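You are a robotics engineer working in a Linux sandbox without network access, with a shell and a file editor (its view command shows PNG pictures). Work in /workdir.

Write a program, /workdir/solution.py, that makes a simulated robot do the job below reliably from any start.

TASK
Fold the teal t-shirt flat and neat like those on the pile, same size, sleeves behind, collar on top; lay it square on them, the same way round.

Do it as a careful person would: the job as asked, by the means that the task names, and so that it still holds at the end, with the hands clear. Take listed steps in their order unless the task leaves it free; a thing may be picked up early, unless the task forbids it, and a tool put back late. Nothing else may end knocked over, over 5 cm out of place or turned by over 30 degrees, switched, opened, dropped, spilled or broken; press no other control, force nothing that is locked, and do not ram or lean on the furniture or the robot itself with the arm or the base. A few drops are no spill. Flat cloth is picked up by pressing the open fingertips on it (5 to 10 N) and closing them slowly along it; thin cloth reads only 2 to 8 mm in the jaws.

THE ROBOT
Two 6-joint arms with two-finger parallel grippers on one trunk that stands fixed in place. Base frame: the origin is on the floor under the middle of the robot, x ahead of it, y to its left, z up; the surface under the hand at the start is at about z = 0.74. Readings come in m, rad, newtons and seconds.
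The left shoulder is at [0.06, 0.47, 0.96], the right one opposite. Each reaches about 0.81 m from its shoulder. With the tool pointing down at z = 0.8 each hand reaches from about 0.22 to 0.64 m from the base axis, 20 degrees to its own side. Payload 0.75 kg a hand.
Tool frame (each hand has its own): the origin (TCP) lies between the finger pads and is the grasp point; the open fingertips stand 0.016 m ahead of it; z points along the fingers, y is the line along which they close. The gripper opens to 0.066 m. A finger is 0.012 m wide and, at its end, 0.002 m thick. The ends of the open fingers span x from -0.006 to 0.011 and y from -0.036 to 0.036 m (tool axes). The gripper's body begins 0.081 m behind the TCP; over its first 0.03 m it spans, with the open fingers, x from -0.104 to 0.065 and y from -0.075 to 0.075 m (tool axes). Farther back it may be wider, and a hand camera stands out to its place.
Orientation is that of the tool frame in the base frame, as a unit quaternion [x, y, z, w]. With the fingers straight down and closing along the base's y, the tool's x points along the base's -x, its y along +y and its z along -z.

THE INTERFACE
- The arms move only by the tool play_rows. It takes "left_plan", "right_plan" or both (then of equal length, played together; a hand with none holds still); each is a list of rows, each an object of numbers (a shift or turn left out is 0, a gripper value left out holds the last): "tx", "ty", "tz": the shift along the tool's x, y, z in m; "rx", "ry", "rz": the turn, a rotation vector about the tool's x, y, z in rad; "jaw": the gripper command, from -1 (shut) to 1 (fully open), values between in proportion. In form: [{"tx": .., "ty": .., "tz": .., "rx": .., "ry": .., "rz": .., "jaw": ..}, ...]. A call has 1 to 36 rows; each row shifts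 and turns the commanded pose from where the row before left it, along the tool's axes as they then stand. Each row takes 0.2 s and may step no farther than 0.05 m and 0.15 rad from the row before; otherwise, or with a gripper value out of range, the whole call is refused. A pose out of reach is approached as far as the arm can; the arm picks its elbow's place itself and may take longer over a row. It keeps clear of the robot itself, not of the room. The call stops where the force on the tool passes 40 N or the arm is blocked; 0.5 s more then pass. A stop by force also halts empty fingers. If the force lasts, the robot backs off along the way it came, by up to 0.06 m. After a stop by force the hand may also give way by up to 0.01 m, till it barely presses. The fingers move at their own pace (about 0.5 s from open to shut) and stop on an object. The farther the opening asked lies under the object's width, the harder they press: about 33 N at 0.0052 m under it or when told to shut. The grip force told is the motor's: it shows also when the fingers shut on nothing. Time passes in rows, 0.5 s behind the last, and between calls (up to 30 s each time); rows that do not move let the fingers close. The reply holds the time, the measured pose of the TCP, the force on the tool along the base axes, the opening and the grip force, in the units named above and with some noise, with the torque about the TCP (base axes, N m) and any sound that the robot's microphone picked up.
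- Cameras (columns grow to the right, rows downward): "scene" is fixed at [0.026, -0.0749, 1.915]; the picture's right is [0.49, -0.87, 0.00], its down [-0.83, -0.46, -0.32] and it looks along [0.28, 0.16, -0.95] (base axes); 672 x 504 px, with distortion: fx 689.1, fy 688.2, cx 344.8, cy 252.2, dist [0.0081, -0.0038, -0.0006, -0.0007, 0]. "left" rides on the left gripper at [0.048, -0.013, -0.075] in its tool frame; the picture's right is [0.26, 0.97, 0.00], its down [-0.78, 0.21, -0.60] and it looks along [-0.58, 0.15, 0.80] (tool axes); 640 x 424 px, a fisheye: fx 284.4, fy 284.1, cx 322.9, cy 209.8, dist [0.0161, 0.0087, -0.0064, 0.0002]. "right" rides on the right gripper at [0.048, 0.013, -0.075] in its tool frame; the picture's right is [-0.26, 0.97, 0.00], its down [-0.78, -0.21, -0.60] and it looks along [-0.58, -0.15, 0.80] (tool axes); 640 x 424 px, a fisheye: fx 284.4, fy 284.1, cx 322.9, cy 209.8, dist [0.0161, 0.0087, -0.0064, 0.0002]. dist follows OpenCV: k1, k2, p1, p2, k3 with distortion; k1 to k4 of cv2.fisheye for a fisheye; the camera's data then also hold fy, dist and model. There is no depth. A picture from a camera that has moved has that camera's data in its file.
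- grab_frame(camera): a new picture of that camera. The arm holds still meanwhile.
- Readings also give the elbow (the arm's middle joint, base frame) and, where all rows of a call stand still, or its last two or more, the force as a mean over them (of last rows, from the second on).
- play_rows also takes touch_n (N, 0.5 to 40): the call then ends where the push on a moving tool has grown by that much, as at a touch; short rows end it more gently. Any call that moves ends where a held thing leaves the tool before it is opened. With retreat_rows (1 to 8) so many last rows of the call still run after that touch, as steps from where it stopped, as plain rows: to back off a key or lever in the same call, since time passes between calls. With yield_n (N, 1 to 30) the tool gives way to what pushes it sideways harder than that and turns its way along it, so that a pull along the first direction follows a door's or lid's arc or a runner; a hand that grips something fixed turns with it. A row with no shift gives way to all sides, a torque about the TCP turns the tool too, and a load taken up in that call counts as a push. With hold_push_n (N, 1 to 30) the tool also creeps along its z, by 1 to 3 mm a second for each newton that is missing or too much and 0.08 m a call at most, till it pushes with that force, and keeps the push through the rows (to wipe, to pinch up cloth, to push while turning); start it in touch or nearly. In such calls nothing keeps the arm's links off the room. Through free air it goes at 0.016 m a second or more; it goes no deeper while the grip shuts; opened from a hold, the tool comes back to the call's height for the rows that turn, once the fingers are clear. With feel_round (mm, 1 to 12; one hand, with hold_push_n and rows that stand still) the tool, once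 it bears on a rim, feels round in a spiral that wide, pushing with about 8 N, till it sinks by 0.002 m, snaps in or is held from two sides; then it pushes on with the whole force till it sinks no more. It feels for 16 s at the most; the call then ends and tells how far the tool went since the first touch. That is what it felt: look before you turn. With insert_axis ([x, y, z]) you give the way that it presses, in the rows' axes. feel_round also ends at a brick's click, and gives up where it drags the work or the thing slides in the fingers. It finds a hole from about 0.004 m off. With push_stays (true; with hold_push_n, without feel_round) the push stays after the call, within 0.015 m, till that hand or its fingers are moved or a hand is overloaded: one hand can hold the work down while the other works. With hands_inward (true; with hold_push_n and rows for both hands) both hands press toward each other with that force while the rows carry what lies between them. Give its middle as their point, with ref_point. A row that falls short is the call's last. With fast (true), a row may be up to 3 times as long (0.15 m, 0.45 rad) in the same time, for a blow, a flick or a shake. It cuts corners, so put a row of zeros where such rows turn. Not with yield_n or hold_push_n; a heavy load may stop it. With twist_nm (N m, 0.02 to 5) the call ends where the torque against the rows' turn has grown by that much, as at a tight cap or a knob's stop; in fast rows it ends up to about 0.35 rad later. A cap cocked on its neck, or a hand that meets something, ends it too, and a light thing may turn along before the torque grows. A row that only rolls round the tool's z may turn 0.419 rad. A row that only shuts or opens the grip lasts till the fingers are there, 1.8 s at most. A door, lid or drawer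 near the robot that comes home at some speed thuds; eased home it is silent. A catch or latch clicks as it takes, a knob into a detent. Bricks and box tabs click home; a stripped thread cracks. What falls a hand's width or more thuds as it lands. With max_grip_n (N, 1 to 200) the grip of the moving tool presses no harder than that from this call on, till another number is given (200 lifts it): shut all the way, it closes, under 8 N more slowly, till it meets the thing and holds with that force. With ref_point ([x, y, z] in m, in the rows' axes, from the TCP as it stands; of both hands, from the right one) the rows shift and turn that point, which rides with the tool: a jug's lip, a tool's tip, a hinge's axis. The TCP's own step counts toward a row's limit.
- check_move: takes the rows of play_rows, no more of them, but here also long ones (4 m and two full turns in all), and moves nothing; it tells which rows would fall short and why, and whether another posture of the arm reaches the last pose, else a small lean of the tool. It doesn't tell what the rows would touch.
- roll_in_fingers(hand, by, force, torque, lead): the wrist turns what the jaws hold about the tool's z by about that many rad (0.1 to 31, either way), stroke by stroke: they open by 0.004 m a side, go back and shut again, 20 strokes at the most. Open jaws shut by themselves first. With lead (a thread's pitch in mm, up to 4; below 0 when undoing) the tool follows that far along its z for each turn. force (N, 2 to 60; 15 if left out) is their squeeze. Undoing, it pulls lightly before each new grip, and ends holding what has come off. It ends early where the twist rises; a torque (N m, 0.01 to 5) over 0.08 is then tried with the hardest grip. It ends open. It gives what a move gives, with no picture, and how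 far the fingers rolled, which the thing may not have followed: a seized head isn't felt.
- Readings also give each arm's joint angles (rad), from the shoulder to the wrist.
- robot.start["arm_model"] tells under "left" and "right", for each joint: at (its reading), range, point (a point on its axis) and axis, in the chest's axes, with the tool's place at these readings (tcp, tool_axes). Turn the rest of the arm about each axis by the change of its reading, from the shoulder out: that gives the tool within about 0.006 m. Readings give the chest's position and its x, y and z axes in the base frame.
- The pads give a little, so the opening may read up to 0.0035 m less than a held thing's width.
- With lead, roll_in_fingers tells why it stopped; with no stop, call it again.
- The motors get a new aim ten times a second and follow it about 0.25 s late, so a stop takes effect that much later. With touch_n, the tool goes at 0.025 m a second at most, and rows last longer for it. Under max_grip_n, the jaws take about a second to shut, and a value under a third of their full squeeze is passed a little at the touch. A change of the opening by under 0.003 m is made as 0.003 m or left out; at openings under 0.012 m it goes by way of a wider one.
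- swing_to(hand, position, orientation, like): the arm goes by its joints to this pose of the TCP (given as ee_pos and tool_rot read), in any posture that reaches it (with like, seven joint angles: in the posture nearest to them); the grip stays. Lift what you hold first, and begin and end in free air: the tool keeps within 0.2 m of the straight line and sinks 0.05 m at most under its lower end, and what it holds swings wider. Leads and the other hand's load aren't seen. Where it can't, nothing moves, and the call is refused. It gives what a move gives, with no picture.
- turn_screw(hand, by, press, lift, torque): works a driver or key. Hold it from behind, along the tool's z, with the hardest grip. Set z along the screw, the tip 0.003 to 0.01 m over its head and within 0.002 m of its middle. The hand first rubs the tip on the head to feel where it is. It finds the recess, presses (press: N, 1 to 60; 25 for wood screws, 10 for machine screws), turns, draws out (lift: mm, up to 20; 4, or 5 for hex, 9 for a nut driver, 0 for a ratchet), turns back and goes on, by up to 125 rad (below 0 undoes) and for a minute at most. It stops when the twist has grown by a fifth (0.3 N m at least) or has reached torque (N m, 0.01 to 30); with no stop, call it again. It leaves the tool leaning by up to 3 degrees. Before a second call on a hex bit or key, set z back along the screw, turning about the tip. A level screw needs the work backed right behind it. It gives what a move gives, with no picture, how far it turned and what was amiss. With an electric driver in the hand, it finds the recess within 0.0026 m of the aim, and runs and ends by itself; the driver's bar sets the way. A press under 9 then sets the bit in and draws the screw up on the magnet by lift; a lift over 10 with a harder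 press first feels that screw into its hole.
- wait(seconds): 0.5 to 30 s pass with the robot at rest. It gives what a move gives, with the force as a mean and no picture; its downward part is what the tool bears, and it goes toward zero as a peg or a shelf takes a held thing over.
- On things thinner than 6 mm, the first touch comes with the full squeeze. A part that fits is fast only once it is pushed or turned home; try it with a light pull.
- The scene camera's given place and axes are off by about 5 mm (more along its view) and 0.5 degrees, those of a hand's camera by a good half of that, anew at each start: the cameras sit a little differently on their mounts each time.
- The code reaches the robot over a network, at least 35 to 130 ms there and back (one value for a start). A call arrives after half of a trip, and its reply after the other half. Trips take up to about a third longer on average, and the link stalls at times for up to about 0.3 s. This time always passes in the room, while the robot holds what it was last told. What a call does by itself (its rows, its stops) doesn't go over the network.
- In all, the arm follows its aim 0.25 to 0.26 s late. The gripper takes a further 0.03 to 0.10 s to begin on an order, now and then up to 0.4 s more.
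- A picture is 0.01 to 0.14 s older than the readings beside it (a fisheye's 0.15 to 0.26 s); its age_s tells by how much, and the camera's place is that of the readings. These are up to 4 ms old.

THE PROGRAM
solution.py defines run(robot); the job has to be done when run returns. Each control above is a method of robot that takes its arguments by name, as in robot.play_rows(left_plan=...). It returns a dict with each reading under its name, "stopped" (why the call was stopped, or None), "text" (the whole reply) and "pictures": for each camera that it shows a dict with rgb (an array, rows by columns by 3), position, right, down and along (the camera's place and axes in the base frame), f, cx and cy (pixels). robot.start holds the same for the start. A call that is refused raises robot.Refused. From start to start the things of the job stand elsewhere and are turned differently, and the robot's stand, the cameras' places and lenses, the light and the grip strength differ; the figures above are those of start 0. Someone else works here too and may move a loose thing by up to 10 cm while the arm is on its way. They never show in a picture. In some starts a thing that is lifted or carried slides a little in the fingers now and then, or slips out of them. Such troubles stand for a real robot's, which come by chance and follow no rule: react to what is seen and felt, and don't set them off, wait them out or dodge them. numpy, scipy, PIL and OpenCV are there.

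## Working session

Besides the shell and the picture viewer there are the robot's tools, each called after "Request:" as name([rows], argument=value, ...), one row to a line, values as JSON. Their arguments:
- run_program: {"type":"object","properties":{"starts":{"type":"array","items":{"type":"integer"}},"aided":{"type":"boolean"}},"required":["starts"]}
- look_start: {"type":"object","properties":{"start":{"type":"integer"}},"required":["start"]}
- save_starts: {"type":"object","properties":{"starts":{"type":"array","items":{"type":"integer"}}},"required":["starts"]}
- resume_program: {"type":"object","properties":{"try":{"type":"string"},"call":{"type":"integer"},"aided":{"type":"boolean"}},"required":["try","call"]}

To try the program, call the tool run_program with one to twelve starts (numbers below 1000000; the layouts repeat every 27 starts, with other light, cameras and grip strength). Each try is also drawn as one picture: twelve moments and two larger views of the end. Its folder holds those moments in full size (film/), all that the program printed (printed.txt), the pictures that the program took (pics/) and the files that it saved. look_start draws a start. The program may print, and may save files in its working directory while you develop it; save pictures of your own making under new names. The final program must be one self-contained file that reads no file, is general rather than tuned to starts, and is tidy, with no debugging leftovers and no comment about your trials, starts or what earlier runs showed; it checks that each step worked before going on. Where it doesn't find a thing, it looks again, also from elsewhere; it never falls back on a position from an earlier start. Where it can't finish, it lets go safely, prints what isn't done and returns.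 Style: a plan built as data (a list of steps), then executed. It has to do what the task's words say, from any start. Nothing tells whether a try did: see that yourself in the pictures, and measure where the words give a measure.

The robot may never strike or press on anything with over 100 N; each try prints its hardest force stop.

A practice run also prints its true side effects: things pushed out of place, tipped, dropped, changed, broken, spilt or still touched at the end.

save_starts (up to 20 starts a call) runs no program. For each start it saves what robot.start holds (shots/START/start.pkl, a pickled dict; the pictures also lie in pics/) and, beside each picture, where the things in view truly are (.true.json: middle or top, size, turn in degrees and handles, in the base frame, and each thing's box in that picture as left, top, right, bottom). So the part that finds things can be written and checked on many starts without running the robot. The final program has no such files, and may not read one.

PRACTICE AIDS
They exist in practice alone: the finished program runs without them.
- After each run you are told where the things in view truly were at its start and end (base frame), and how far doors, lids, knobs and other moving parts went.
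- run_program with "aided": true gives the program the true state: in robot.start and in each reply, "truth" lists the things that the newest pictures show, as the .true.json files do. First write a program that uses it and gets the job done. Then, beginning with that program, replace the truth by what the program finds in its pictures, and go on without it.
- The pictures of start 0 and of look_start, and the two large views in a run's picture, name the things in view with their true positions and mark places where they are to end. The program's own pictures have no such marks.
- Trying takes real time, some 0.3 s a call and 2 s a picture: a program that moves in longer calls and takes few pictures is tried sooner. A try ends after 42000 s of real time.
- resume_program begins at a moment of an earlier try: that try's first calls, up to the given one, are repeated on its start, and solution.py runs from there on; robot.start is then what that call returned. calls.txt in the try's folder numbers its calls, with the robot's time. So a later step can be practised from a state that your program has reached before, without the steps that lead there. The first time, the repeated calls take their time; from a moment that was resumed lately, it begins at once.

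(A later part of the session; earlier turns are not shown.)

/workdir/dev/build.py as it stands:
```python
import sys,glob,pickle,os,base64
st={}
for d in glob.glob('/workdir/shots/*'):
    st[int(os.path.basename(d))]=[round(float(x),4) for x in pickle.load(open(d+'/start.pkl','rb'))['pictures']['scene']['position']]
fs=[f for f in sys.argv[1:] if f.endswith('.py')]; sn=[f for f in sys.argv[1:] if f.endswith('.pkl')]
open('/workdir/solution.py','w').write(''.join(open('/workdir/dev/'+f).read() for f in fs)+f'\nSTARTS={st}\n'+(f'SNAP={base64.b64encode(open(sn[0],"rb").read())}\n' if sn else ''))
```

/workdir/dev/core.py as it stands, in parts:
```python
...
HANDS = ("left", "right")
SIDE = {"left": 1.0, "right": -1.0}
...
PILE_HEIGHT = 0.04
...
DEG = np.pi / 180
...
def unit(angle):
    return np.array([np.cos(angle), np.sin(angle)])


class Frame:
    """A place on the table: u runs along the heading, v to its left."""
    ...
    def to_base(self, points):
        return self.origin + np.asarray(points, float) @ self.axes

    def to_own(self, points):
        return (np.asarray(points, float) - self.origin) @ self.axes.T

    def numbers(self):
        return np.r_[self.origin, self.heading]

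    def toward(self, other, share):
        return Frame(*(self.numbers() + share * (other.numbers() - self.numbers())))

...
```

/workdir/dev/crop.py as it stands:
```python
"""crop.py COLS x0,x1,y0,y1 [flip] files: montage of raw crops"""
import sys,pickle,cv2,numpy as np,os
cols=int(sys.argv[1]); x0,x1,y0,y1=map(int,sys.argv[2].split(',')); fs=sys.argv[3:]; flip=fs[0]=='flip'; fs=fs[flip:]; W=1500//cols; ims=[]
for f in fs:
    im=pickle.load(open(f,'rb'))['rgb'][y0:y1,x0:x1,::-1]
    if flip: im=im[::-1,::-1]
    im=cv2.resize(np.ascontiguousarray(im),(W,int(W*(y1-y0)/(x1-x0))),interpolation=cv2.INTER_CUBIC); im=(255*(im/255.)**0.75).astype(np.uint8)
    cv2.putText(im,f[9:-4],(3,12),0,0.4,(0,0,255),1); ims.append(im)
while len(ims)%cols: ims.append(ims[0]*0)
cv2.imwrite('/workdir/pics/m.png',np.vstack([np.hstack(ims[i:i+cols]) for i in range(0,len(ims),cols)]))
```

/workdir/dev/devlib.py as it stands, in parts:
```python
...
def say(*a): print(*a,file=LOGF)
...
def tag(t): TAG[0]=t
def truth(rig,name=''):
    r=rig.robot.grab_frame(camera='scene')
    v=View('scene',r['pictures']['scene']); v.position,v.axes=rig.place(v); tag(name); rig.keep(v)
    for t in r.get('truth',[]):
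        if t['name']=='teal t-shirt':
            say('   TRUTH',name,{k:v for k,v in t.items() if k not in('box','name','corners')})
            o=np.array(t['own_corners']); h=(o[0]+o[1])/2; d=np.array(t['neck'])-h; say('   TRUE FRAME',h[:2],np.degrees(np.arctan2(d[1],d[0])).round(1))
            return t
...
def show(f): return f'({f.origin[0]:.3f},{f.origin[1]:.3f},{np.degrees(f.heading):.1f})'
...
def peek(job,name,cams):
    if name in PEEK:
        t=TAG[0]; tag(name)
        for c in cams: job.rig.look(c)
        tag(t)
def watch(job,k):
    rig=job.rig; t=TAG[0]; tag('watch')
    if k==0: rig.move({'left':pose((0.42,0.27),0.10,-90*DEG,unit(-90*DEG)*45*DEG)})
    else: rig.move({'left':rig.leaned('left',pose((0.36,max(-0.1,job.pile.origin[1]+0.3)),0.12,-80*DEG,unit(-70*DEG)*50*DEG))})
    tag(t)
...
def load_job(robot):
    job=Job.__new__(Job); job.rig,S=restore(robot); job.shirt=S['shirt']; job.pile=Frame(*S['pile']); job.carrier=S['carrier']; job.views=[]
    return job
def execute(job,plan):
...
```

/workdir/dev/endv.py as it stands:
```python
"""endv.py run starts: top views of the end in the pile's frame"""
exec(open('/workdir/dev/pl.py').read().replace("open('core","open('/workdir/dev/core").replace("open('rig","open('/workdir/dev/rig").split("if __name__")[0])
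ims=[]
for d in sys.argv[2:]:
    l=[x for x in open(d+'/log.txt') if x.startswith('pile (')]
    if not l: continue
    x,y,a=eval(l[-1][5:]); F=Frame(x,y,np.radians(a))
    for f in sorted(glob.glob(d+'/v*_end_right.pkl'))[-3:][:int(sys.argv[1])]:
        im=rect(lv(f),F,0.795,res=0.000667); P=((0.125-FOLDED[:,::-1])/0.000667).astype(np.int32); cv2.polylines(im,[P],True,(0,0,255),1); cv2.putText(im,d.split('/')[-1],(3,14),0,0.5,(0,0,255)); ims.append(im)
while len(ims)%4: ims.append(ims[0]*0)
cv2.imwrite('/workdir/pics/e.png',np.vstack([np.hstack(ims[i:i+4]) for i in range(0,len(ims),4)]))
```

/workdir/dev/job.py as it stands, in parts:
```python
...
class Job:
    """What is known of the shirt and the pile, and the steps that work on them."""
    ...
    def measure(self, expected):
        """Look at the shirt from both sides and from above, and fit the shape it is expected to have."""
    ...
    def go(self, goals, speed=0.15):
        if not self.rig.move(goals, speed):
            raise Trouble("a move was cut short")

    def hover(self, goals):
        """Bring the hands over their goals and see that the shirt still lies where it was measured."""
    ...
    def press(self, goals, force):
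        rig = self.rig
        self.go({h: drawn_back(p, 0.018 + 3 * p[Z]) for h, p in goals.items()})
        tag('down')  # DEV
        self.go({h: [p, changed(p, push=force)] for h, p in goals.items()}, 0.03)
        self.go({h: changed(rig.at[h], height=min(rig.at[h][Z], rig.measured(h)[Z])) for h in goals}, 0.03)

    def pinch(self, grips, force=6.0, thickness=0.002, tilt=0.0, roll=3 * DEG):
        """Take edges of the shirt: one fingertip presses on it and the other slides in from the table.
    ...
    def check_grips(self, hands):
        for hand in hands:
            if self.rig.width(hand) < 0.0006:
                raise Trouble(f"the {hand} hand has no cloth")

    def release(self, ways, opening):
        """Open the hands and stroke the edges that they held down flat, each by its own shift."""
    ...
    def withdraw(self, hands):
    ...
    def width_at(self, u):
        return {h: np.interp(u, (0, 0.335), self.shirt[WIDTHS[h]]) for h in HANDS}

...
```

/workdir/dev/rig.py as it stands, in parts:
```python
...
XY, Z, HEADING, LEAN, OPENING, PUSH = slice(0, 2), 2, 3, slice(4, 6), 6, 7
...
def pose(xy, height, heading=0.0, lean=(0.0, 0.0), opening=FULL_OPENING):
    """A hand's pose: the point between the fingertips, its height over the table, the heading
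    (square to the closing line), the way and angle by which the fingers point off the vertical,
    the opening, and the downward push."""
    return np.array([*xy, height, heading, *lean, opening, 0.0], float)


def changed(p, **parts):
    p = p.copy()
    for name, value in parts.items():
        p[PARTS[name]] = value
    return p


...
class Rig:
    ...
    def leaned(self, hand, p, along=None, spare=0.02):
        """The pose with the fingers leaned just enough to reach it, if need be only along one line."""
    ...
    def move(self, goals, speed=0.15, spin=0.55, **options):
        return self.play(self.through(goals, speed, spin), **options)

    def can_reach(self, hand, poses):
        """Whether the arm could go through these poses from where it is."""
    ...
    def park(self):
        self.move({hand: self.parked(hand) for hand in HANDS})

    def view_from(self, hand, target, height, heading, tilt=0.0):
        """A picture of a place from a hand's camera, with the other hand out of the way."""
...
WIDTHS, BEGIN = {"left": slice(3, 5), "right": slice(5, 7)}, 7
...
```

```bash
cd /workdir/runs; cat > ../dev/tv.sh <<'EOF'
cd /workdir/runs; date; d=$(ls -d 0* | tail -1); echo $d; grep -E '^(close|found|PROBE|laid|TROUB|   TRUTH|Trace)' $d/log.txt | cut -c1-200; python3 ../dev/crop.py 5 190,470,90,330 flip $(ls $d/v*_{hang,lay,laid}_left.pkl | sort | tail -5); cp ../pics/m.png ../pics/m1.png;  python3 ../dev/vm.py 5 crop=0.26,0.52,-0.17,0.09 z=0.76 $(ls $d/v*_look_right.pkl | tail -1| sed 's/$/:o/') $(ls $d/v*_{hang,lay}_right.pkl | sort | tail -4 ); python3 ../dev/endv.py 3 $d; python3 -c "
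import cv2,numpy as np
cv2.imwrite('../pics/m.png',np.vstack([cv2.imread('../pics/'+f) for f in ('m.png','m1.png','e.png')]))"
EOF
bash ../dev/tv.sh
```

```text
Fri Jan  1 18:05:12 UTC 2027
021_start18
close    t=255/56 l xy=[0.388 0.06 ] h=4.9 a=[ 90.   6. -16.] d=[-2.3 -4.6  2.9] F=[-6.0, 4.1, 14.5] w=4.1 g=33
close    t=255/56 r xy=[ 0.389 -0.021] h=4.7 a=[-89.   5.  16.] d=[-7.5  6.6  2.5] F=[-6.7, -5.1, 13.3] w=6.7 g=10
found (0.656,-0.045,179.1) [ 62.  78.  73.  88. 171.] 229 299
PROBE over (306,51,5) (296,-85,5) (283,20,3) (291,-36,13) (346,0,2) top 35
   TRUTH over {'centre': [0.409, -0.035, 0.754], 'top_z': 0.775, 'own_corners': [[0.349, -0.091, 0.745], [0.361, 0.046, 0.745], [0.372, -0.06, 0.743], [0.365, -0.003, 0.753]], 'lies_open': 0.31, 'neck
close    t=299/244 r xy=[ 0.471 -0.037] h=3.8 a=[-91.   5.   5.] d=[ 1.5 -1.1 -0.2] F=[8.8, 6.0, 5.5] w=5.2 g=33
laid (array([ 0.003, -0.011]), np.float64(-15.138713559519948))
   TRUTH onpile {'centre': [0.317, -0.332, 0.796], 'top_z': 0.822, 'own_corners': [[0.394, -0.28, 0.782], [0.334, -0.388, 0.782], [0.366, -0.315, 0.782], [0.373, -0.364, 0.785]], 'lies_open': 0.29, 'n
```

View /workdir/pics/m.png

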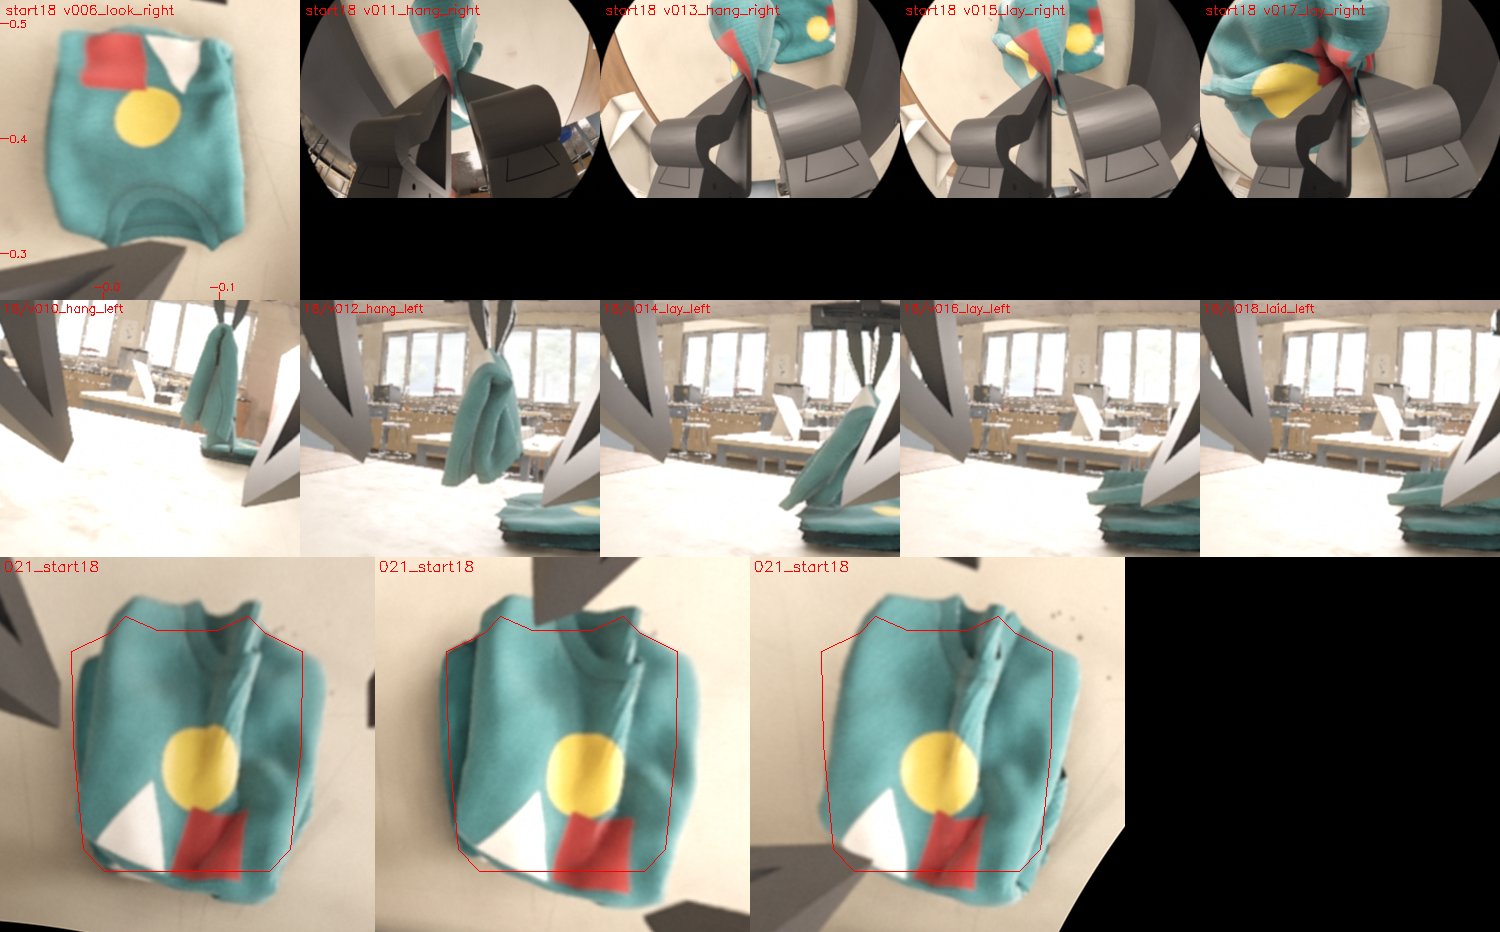

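```bash
cd /workdir/dev; cat > e15.py <<'EOF'

def shove(self, goal):
    rig, hand, frame = self.rig, self.carrier, self.frame
    mid = (self.shirt[BEGIN] + 0.34) / 2
    def on(share):
        now = frame.toward(goal, share)
        return pose(now.to_base((mid, 0)), 0.004, now.heading, (0, 0))
    lean = rig.leaned(hand, on(0), 0.0)[LEAN]
    goals = {hand: changed(on(0), lean=lean)}
    self.hover(goals); self.press(goals, 5.0); tag('shove')
    self.go({hand: [changed(on(f), height=rig.at[hand][Z], push=5.0, lean=lean) for f in (0.25, 0.5, 0.75, 1)]}, 0.07)
    self.withdraw([hand])
    self.measure(np.r_[goal.numbers(), self.shirt[3:]])

def by_collar(self, inner=0.315, opening=0.042, low=0.014, back=0.01, wipe=0.02):
    rig, hand = self.rig, self.carrier
    frame, pile, fold = self.frame, self.pile, self.shirt[BEGIN]
    width = self.width_at(0.26)
    spot, length = (inner, (width["left"] - width["right"]) / 2), 0.352 - fold
    hanging, high = inner - fold + 0.01, 0.225
    turn_at = np.array([0.40, SIDE[hand] * 0.12])
    def laying(heading):
        def at(u, height):
            return rig.leaned(hand, pose(pile.to_base((u, 0)), height, heading, (0, 0), 0), pile.heading)
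        near, end = -length / 2 + 0.008 - back, inner - fold - length / 2
        return [at(near, high)] + [at(near + (end - near) * np.sin(a), PILE_HEIGHT + low + (hanging - 0.005) * np.cos(a) ** 1.2) for a in np.linspace(0, 89.9, 9) * DEG]
    def carrying(grip):
        first, last = frame.heading + grip, pile.heading - grip
        return [pose(turn_at, high, first, opening=0), pose(turn_at, high, last, opening=0)] + laying(last)
    def feasible(grip):
        path = carrying(grip)
        return rig.can_reach(hand, [path[0], (path[0] + path[1]) / 2] + path[1:])
    rig.move({hand: pose(turn_at, high, 0.0)})
    grip = next((g for g in (-np.pi / 2, np.pi / 2) if feasible(g)), None); say('way', grip)
    self.pinch({hand: (spot, 0.0, grip, opening)}, 8.0, 0.004, roll=2 * DEG)
    path = carrying(grip)
    watch(self, 0); tag('lift')
    held = changed(rig.at[hand], push=0)
    self.go({hand: [changed(held, height=0.02)] + [
        rig.leaned(hand, changed(held, xy=held[XY] - frame.axes[0] * u, height=height, lean=(0, 0)), spare=0.015)
        for u, height in ((0.02, 0.08), (0.07, 0.16))] + path[:1]}, 0.1)
    peek(self, 'hang', HANDS); self.check_grips([hand]); tag('turn')
    self.go({hand: path[1:3]}, 0.15)
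    watch(self, 1); peek(self, 'hang', HANDS); self.check_grips([hand]); tag('lay')
    self.go({hand: path[3:7]}, 0.08); peek(self, 'lay', HANDS)
    self.go({hand: path[7:]}, 0.08); peek(self, 'lay', HANDS)
    self.release({hand: pile.axes[0] * wipe}, 0.026); peek(self, 'laid', ['left']); tag('end')
    views = [rig.view_from(hand, pile.origin, 0.24, pile.heading + a * DEG) for a in (0, -70, 70)]
    rig.park()

def run(robot):
    job=load_job(robot); say('pile',show(job.pile))
    execute(job,[('shove',shove,dict(goal=Frame(0.13,-0.035,0))),('onpile',by_collar,{})])
EOF
python3 build.py core.py rig.py devlib.py job.py e15.py ../runs/018_start18/snap_half.pkl
```

```text
(no output)
```

Request:
resume_program(try="018_start18", call=174, aided=true)

```text
start 18: the program ran to its end; ended at 337 s after 65 calls; force stops 0; side effects: none; picture: runs/022_start18/film.png
truly, at the start (base frame, m): teal t-shirt middle [0.399, 0.023, 0.742], its own corners (two of the hem, then the upper outer ends) [[0.234, -0.133, 0.742], [0.202, 0.135, 0.745], [0.46, 0.242, 0.743], [0.511, -0.174, 0.743]], the middle of its top edge [0.558, 0.043, 0.742], 100% lying open; folded teal t-shirt middle [0.328, -0.321, 0.77], turned -83.0 degrees; folded teal t-shirt middle [0.328, -0.326, 0.75], turned -86.0 degrees
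truly, at the end (base frame, m): teal t-shirt middle [0.311, -0.266, 0.783], its own corners (two of the hem, then the upper outer ends) [[0.318, -0.352, 0.841], [0.29, -0.325, 0.828], [0.356, -0.211, 0.758], [0.265, -0.216, 0.747]], the middle of its top edge [0.328, -0.157, 0.742], 29% lying open; folded teal t-shirt middle [0.328, -0.321, 0.77], turned -83.0 degrees; folded teal t-shirt middle [0.328, -0.326, 0.75], turned -86.0 degrees
```

```bash
bash /workdir/dev/tv.sh
```

```text
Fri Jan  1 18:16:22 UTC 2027
022_start18
found (0.136,-0.039,-0.2) [ 71.  83.  66.  69. 180.] 250 267
   TRUTH shove {'centre': [0.387, -0.032, 0.751], 'top_z': 0.77, 'own_corners': [[0.467, -0.055, 0.744], [0.467, -0.007, 0.746], [0.411, -0.076, 0.75], [0.404, 0.017, 0.746]], 'lies_open': 0.29, 'neck
close    t=281/144 r xy=[ 0.456 -0.035] h=3.1 a=[-91.   2.   4.] d=[ 1.7 -0.5  0.1] F=[7.3, 4.9, 2.8] w=3.0 g=7
   TRUTH onpile {'centre': [0.311, -0.266, 0.783], 'top_z': 0.845, 'own_corners': [[0.318, -0.352, 0.841], [0.29, -0.325, 0.828], [0.356, -0.211, 0.758], [0.265, -0.216, 0.747]], 'lies_open': 0.29, 'n
```

View /workdir/pics/m.png

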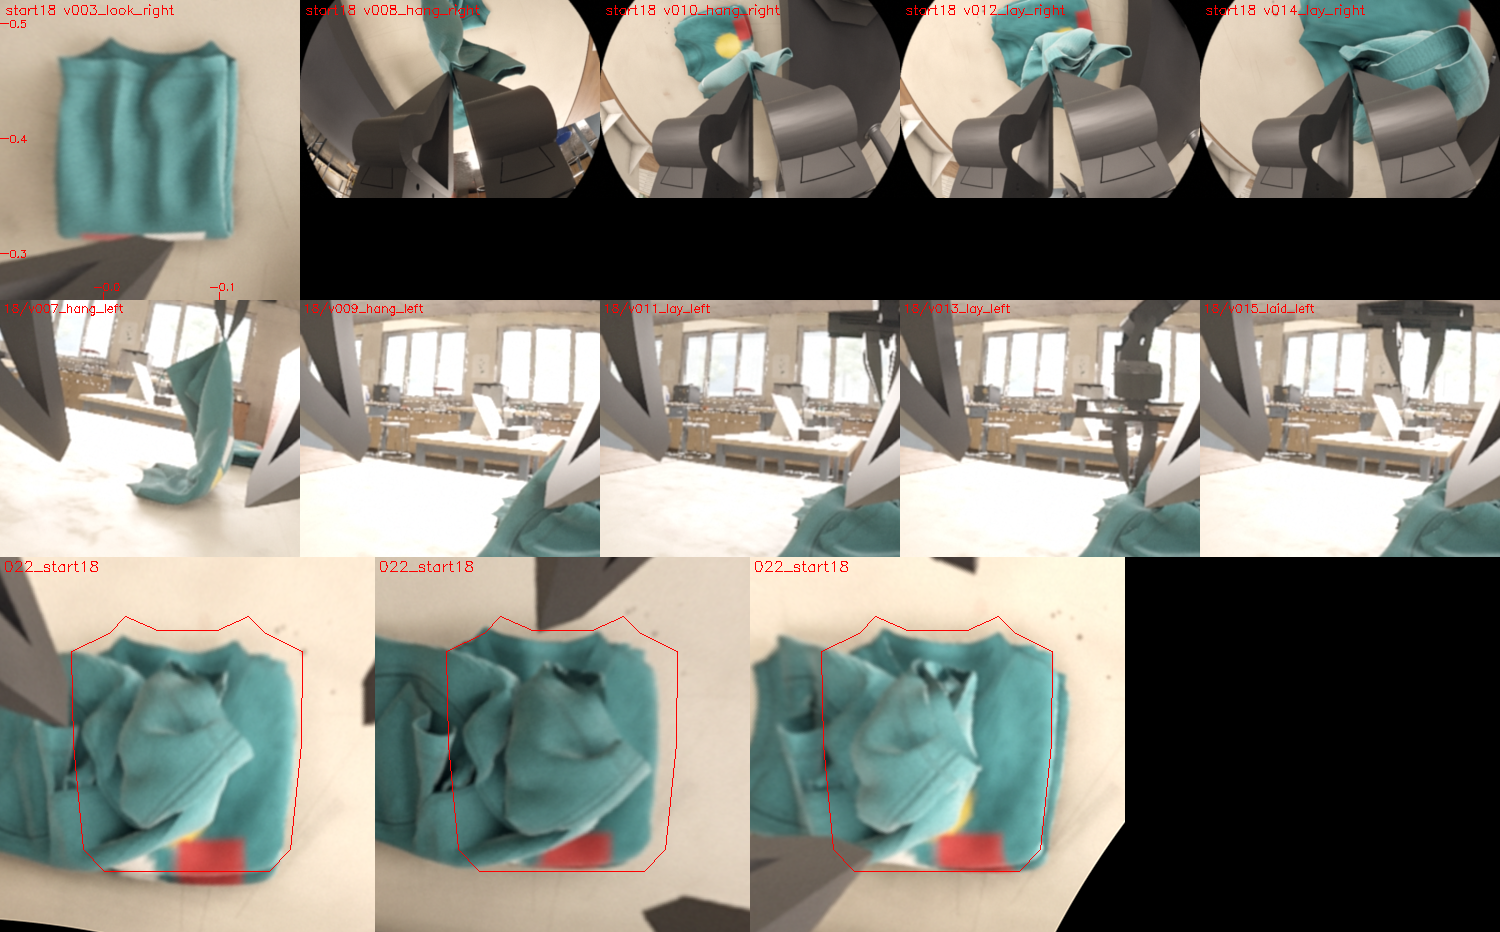

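```bash
cd /workdir/dev; cat > e16.py <<'EOF'

def middle_of(self):
    fold = self.shirt[BEGIN]; w = self.width_at(0.26)
    return np.array([(fold + 0.35) / 2, (w["left"] - w["right"]) / 2])

def shove(self, gap=0.05):
    rig, hand, pile = self.rig, self.carrier, self.pile
    mid = middle_of(self); frame = Frame(*self.frame.to_base(mid), self.frame.heading)
    goal = Frame(*pile.to_base((0, 0.08 + gap + mid[0] - self.shirt[BEGIN])), pile.heading + np.pi / 2)
    say('staging', show(goal))
    def on(share):
        now = frame.toward(goal, share)
        return rig.leaned(hand, pose(now.origin, 0.004, now.heading - np.pi / 2), now.heading - np.pi / 2)
    goals = {hand: on(0)}
    self.hover(goals); self.press(goals, 5.0); tag('shove')
    self.go({hand: [changed(on(f), height=rig.at[hand][Z], push=5.0) for f in np.arange(1, 9) / 8]}, 0.07)
    self.withdraw([hand])
    self.measure(np.r_[goal.to_base(-mid), goal.heading, self.shirt[3:]])

def pull_up(self, inset=0.02, high=0.09, low=0.012, wipe=0.02):
    rig, hand, pile, frame = self.rig, self.carrier, self.pile, self.frame
    mid = middle_of(self); fold = self.shirt[BEGIN]
    self.pinch({hand: ((fold + inset, mid[1]), np.pi, -np.pi / 2, inset + 0.018)}, 8.0, 0.004, roll=4 * DEG)
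    held = changed(rig.at[hand], push=0); v0 = pile.to_own(held[XY])[1]; end = fold + inset - mid[0]
    way = [changed(held, height=0.02)] + [rig.leaned(hand, pose(pile.to_base((0, v)), h, pile.heading, opening=0)) for v, h in
          ((v0 - 0.015, 0.06), (0.11, high), (0.07, high), (0.02, high - 0.005), (end + 0.04, 0.075), (end, PILE_HEIGHT + low))]
    tag('watch'); rig.move({'left': rig.leaned('left', pose((0.52, 0.1), 0.10, -120 * DEG, unit(-120 * DEG) * 40 * DEG))})
    for k in ((0, 3), (3, 4), (4, 5), (5, 6), (6, 7)):
        tag('pull'); self.go({hand: way[k[0]:k[1]]}, 0.08); peek(self, 'lay', HANDS)
    self.check_grips([hand])
    self.release({hand: -pile.axes[1] * wipe}, 0.026); tag('mid')
    rig.view_from(hand, pile.origin, 0.24, pile.heading); truth(rig, 'pulled')

def twist(self, force=4.0):
    rig, hand, pile = self.rig, self.carrier, self.pile
    def on(share): return pose(pile.origin, PILE_HEIGHT + 0.004, pile.heading + np.pi / 2 * (1 - share))
    self.go({hand: changed(on(0), height=0.13)}); self.go({hand: changed(on(0), height=0.08)}); tag('down')
    self.go({hand: [on(0), changed(on(0), push=force)]}, 0.03); tag('twist')
    self.go({hand: changed(on(1), push=force)}, 0.07)
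    self.withdraw([hand]); tag('end')
    views = [rig.view_from(hand, pile.origin, 0.24, pile.heading + a * DEG) for a in (0, -70, 70)]
    rig.park()

def run(robot):
    job=load_job(robot); say('pile',show(job.pile))
    execute(job,[('over',Job.turn_over,{}),('shove',shove,{}),('pull',pull_up,{}),('twist',twist,{})])
EOF
python3 build.py core.py rig.py devlib.py job.py e16.py ../runs/018_start18/snap_half.pkl
```

```text
(no output)
```

Request:
resume_program(try="018_start18", call=174, aided=true)

```text
start 18: the program ran to its end; ended at 382 s after 101 calls; force stops 0; side effects: none; picture: runs/023_start18/film.png
truly, at the start (base frame, m): teal t-shirt middle [0.399, 0.023, 0.742], its own corners (two of the hem, then the upper outer ends) [[0.234, -0.133, 0.742], [0.202, 0.135, 0.745], [0.46, 0.242, 0.743], [0.511, -0.174, 0.743]], the middle of its top edge [0.558, 0.043, 0.742], 100% lying open; folded teal t-shirt middle [0.328, -0.321, 0.77], turned -83.0 degrees; folded teal t-shirt middle [0.328, -0.326, 0.75], turned -86.0 degrees
truly, at the end (base frame, m): teal t-shirt middle [0.322, -0.32, 0.788], its own corners (two of the hem, then the upper outer ends) [[0.337, -0.243, 0.754], [0.423, -0.37, 0.793], [0.352, -0.268, 0.783], [0.375, -0.332, 0.791]], the middle of its top edge [0.409, -0.271, 0.775], 30% lying open; folded teal t-shirt middle [0.336, -0.353, 0.77], turned -80.0 degrees; folded teal t-shirt middle [0.331, -0.339, 0.75], turned -84.0 degrees
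```

```bash
cd /workdir/runs; d=$(ls -d 0* | tail -1); echo $d; grep -E '^(close|found|PROBE|laid|TROUB|   TRUTH|Trace|staging|down|twist|SNAP)' $d/log.txt | cut -c1-160; python3 ../dev/crop.py 5 190,470,90,330 flip $(ls $d/v*_lay_left.pkl | sort | tail -5); cp ../pics/m.png ../pics/m1.png;  python3 ../dev/vm.py 5 crop=0.19,0.47,-0.26,0.02 z=0.76 $(ls $d/v*_look_right.pkl | tail -1| sed 's/$/:o/') $(ls $d/v*_lay_right.pkl | sort | sed -n '1p;3p;5p' ) $(ls $d/v*_mid_right.pkl); python3 ../dev/endv.py 3 $d; python3 -c "
import cv2,numpy as np
cv2.imwrite('../pics/m.png',np.vstack([cv2.imread('../pics/'+f) for f in ('m.png','m1.png','e.png')]))"
```

```text
023_start18
down     t=252/27 l xy=[0.376 0.065] h=3.4 a=[ 91.   7. -16.] d=[ 2.1  1.5 -0.6] F=[-1.2, 2.6, 9.2] w=35.5 g=0
down     t=252/27 r xy=[ 0.38  -0.025] h=4.3 a=[-90.   6.  16.] d=[-0.5  2.8  0.3] F=[-4.1, -6.3, 11.9] w=35.5 g=0
down     t=253/37 l xy=[0.376 0.065] h=3.4 a=[ 91.   7. -16.] d=[2.1 1.5 0. ] F=[-1.3, 2.9, 10.2] w=35.5 g=0
down     t=253/37 r xy=[ 0.38  -0.026] h=4.2 a=[-90.   6.  16.] d=[-0.6  2.6  0.2] F=[-4.0, -5.2, 12.3] w=35.5 g=0
close    t=255/63 l xy=[0.388 0.06 ] h=4.4 a=[ 90.   6. -16.] d=[-2.  -4.1  2.9] F=[-6.2, 4.1, 15.1] w=6.3 g=14
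close    t=255/63 r xy=[ 0.39  -0.022] h=5.0 a=[-89.   5.  16.] d=[-6.5  6.4  2.8] F=[-5.5, -4.6, 14.7] w=6.3 g=12
found (0.660,-0.033,181.8) [ 61.  79.  71.  86. 172.] 225 300
PROBE over (305,49,6) (291,-77,2) (291,24,5) (285,-41,11) (348,-1,2) top 38
   TRUTH over {'centre': [0.413, -0.037, 0.754], 'top_z': 0.778, 'own_corners': [[0.356, -0.092, 0.746], [0.366, 0.035, 0.742], [0.37, -0.067, 0.745], [0.373, -
SNAP over 284.0
staging (0.300,-0.108,97.9)
down     t=293/239 r xy=[ 0.395 -0.032] h=7.0 a=[92.  0.  0.] d=[-3.8  5.5  3. ] F=[-1.4, -2.0, 13.0] w=65.5 g=0
down     t=293/248 r xy=[ 0.395 -0.032] h=7.0 a=[92.  0.  0.] d=[-3.8  5.5  3. ] F=[-2.5, -1.5, 14.8] w=65.5 g=0
found (0.338,-0.373,99.8) [ 60.  76.  70.  88. 169.] 283 349
   TRUTH shove {'centre': [0.298, -0.13, 0.753], 'top_z': 0.779, 'own_corners': [[0.234, -0.081, 0.745], [0.37, -0.065, 0.747], [0.26, -0.09, 0.745], [0.326, -0
SNAP shove 311.0
down     t=318/336 r xy=[ 0.311 -0.2  ] h=2.7 a=[10. -1.  4.] d=[-4.   1.9 -1.3] F=[-1.8, -4.0, 10.2] w=37.4 g=0
down     t=319/344 r xy=[ 0.31 -0.2 ] h=2.3 a=[10. -1.  4.] d=[-4.3  1.9 -0.4] F=[-1.6, -3.7, 12.7] w=37.4 g=0
close    t=321/364 r xy=[ 0.314 -0.184] h=3.1 a=[ 9. -1.  4.] d=[1.9 1.7 1.7] F=[-3.7, -6.0, 14.2] w=6.3 g=18
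   TRUTH pulled {'centre': [0.322, -0.324, 0.789], 'top_z': 0.818, 'own_corners': [[0.252, -0.283, 0.773], [0.398, -0.245, 0.781], [0.281, -0.283, 0.784], [0.34
   TRUTH pull {'centre': [0.322, -0.324, 0.789], 'top_z': 0.818, 'own_corners': [[0.252, -0.283, 0.773], [0.398, -0.245, 0.781], [0.281, -0.283, 0.784], [0.348,
SNAP pull 353.5
down     t=361/671 r xy=[ 0.329 -0.319] h=46.2 a=[98. -0.  1.] d=[-1.1  5.2  2.2] F=[-1.9, -1.7, 20.8] w=65.9 g=0
twist    t=364/738 r xy=[ 0.328 -0.321] h=45.9 a=[10. -0.  0.] d=[-2.   4.   1.9] F=[-2.6, -1.9, 17.5] w=65.9 g=0
   TRUTH twist {'centre': [0.322, -0.32, 0.788], 'top_z': 0.817, 'own_corners': [[0.337, -0.243, 0.754], [0.423, -0.37, 0.793], [0.352, -0.268, 0.783], [0.375, 
SNAP twist 381.7
```

View /workdir/pics/m.png

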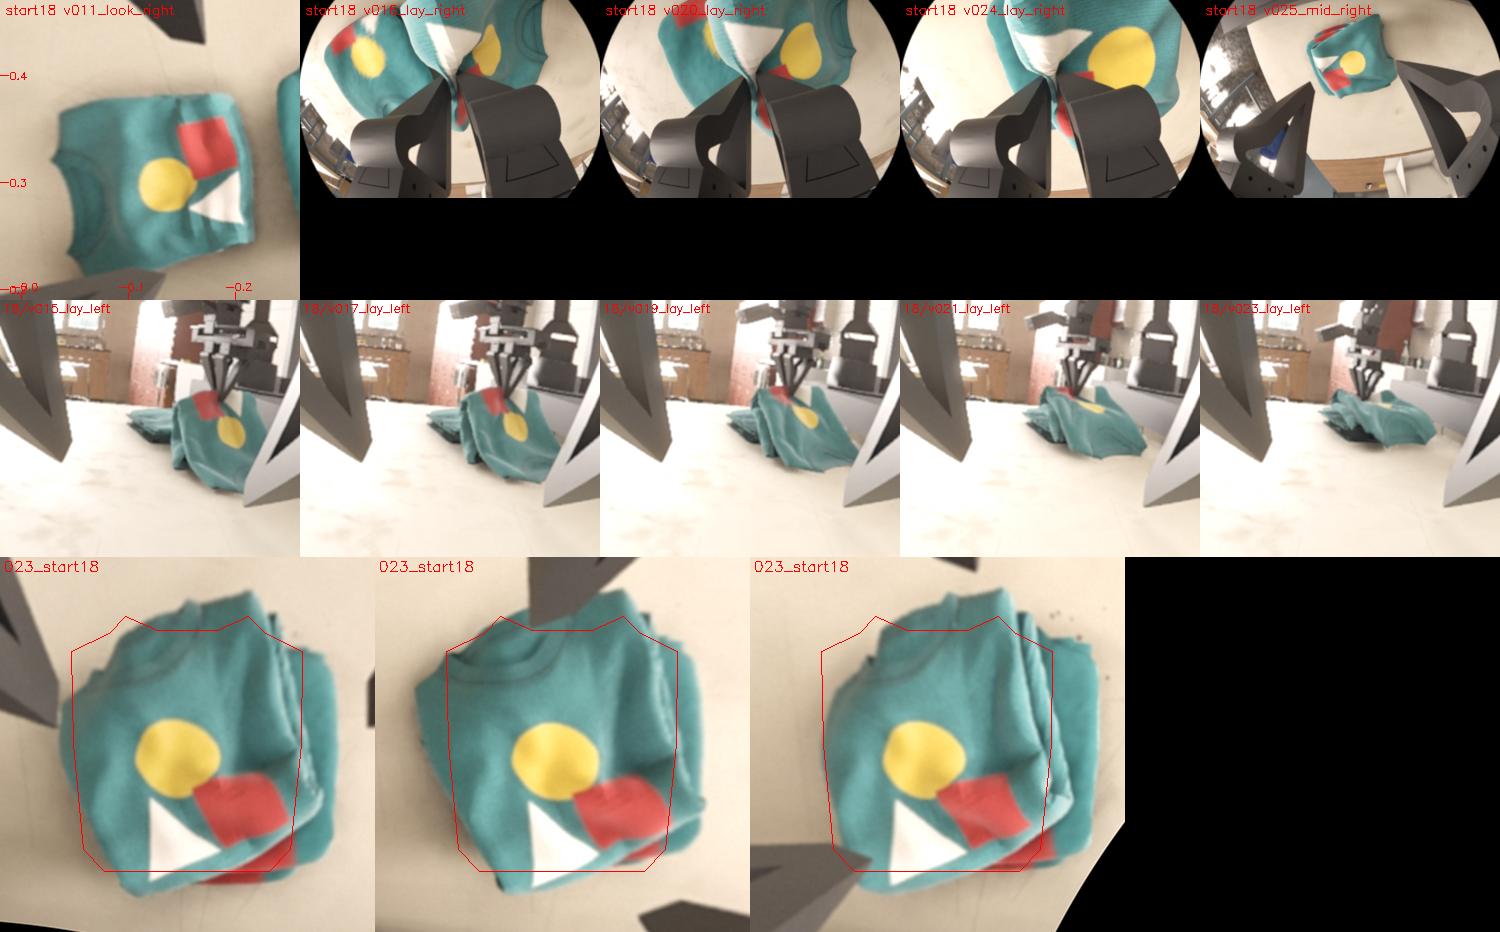

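```bash
cd /workdir/dev; cat > e17.py <<'EOF'

def piles(job):
    r=job.rig.robot.grab_frame(camera='right')
    say('PILES',[(t['centre'],t.get('yaw')) for t in r.get('truth',[]) if t['name'].startswith('folded')])

def shove(self, hand, start, goal, height, force=5.0, turn=0.0):
    rig = self.rig
    def on(share):
        now = start.toward(goal, share)
        return rig.leaned(hand, pose(now.origin, height, now.heading + turn), now.heading + turn)
    self.go({hand: changed(on(0), height=height + 0.09)}); self.go({hand: changed(on(0), height=height + 0.035)}); tag('down')
    self.go({hand: [on(0), changed(on(0), push=force)]}, 0.03); tag('shove')
    self.go({hand: [changed(on(f), push=force) for f in np.arange(1, 9) / 8]}, 0.07)
    self.withdraw([hand])

def run(robot):
    job=load_job(robot); say('pile',show(job.pile)); rig=job.rig
    home=job.pile; meet=Frame(0.40,-0.17,-20*DEG)
    shove(job,'right',home,meet,PILE_HEIGHT,4.0,30*DEG); tag('end')
    rig.view_from('right',meet.origin,0.24,0); piles(job)
    shove(job,'right',meet,home,PILE_HEIGHT,8.0,30*DEG); tag('end')
    rig.view_from('right',home.origin,0.24,0); piles(job)
EOF
python3 build.py core.py rig.py devlib.py job.py e17.py ../runs/018_start18/snap_half.pkl
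```

```text
(no output)
```

Request:
resume_program(try="018_start18", call=174, aided=true)

```text
start 18: the program ran to its end; ended at 269 s after 19 calls; force stops 0; side effects: club pile was pushed out of place; picture: runs/024_start18/film.png
truly, at the start (base frame, m): teal t-shirt middle [0.399, 0.023, 0.742], its own corners (two of the hem, then the upper outer ends) [[0.234, -0.133, 0.742], [0.202, 0.135, 0.745], [0.46, 0.242, 0.743], [0.511, -0.174, 0.743]], the middle of its top edge [0.558, 0.043, 0.742], 100% lying open; folded teal t-shirt middle [0.328, -0.321, 0.77], turned -83.0 degrees; folded teal t-shirt middle [0.328, -0.326, 0.75], turned -86.0 degrees
truly, at the end (base frame, m): teal t-shirt middle [0.448, 0.021, 0.752], its own corners (two of the hem, then the upper outer ends) [[0.529, -0.002, 0.744], [0.53, 0.048, 0.746], [0.473, -0.022, 0.75], [0.466, 0.07, 0.748]], the middle of its top edge [0.538, 0.015, 0.742], 26% lying open; folded teal t-shirt middle [0.314, -0.385, 0.77], turned -60.0 degrees; folded teal t-shirt middle [0.314, -0.395, 0.75], turned -64.0 degrees
```

```bash
cd /workdir/runs; d=$(ls -d 0* | tail -1); echo $d; grep -E '^(PILES|TROUB|Trace|down|shove)' $d/log.txt | cut -c1-200
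```

```text
024_start18
down     t=247/5 r xy=[ 0.328 -0.319] h=39.5 a=[38. -0.  1.] d=[-1.7  5.2 -0.5] F=[0.9, 1.3, 3.9] w=65.1 g=0
shove    t=250/13 r xy=[ 0.396 -0.169] h=38.1 a=[10. -1.  0.] d=[-4.4  1.1 -1.9] F=[-4.6, -4.4, 2.4] w=65.1 g=0
PILES [([0.367, -0.239, 0.77], -65.0), ([0.367, -0.247, 0.75], -69.0)]
down     t=260/23 r xy=[ 0.397 -0.169] h=34.5 a=[11. -1. -0.] d=[-3.2  1.  -5.5] F=[0.1, 0.1, 4.0] w=64.8 g=0
shove    t=264/29 r xy=[ 0.326 -0.319] h=36.9 a=[38. -1.  0.] d=[-3.9  5.3 -3.1] F=[3.8, 3.3, 0.8] w=64.8 g=0
PILES [([0.314, -0.385, 0.77], -60.0), ([0.314, -0.395, 0.75], -64.0)]
```

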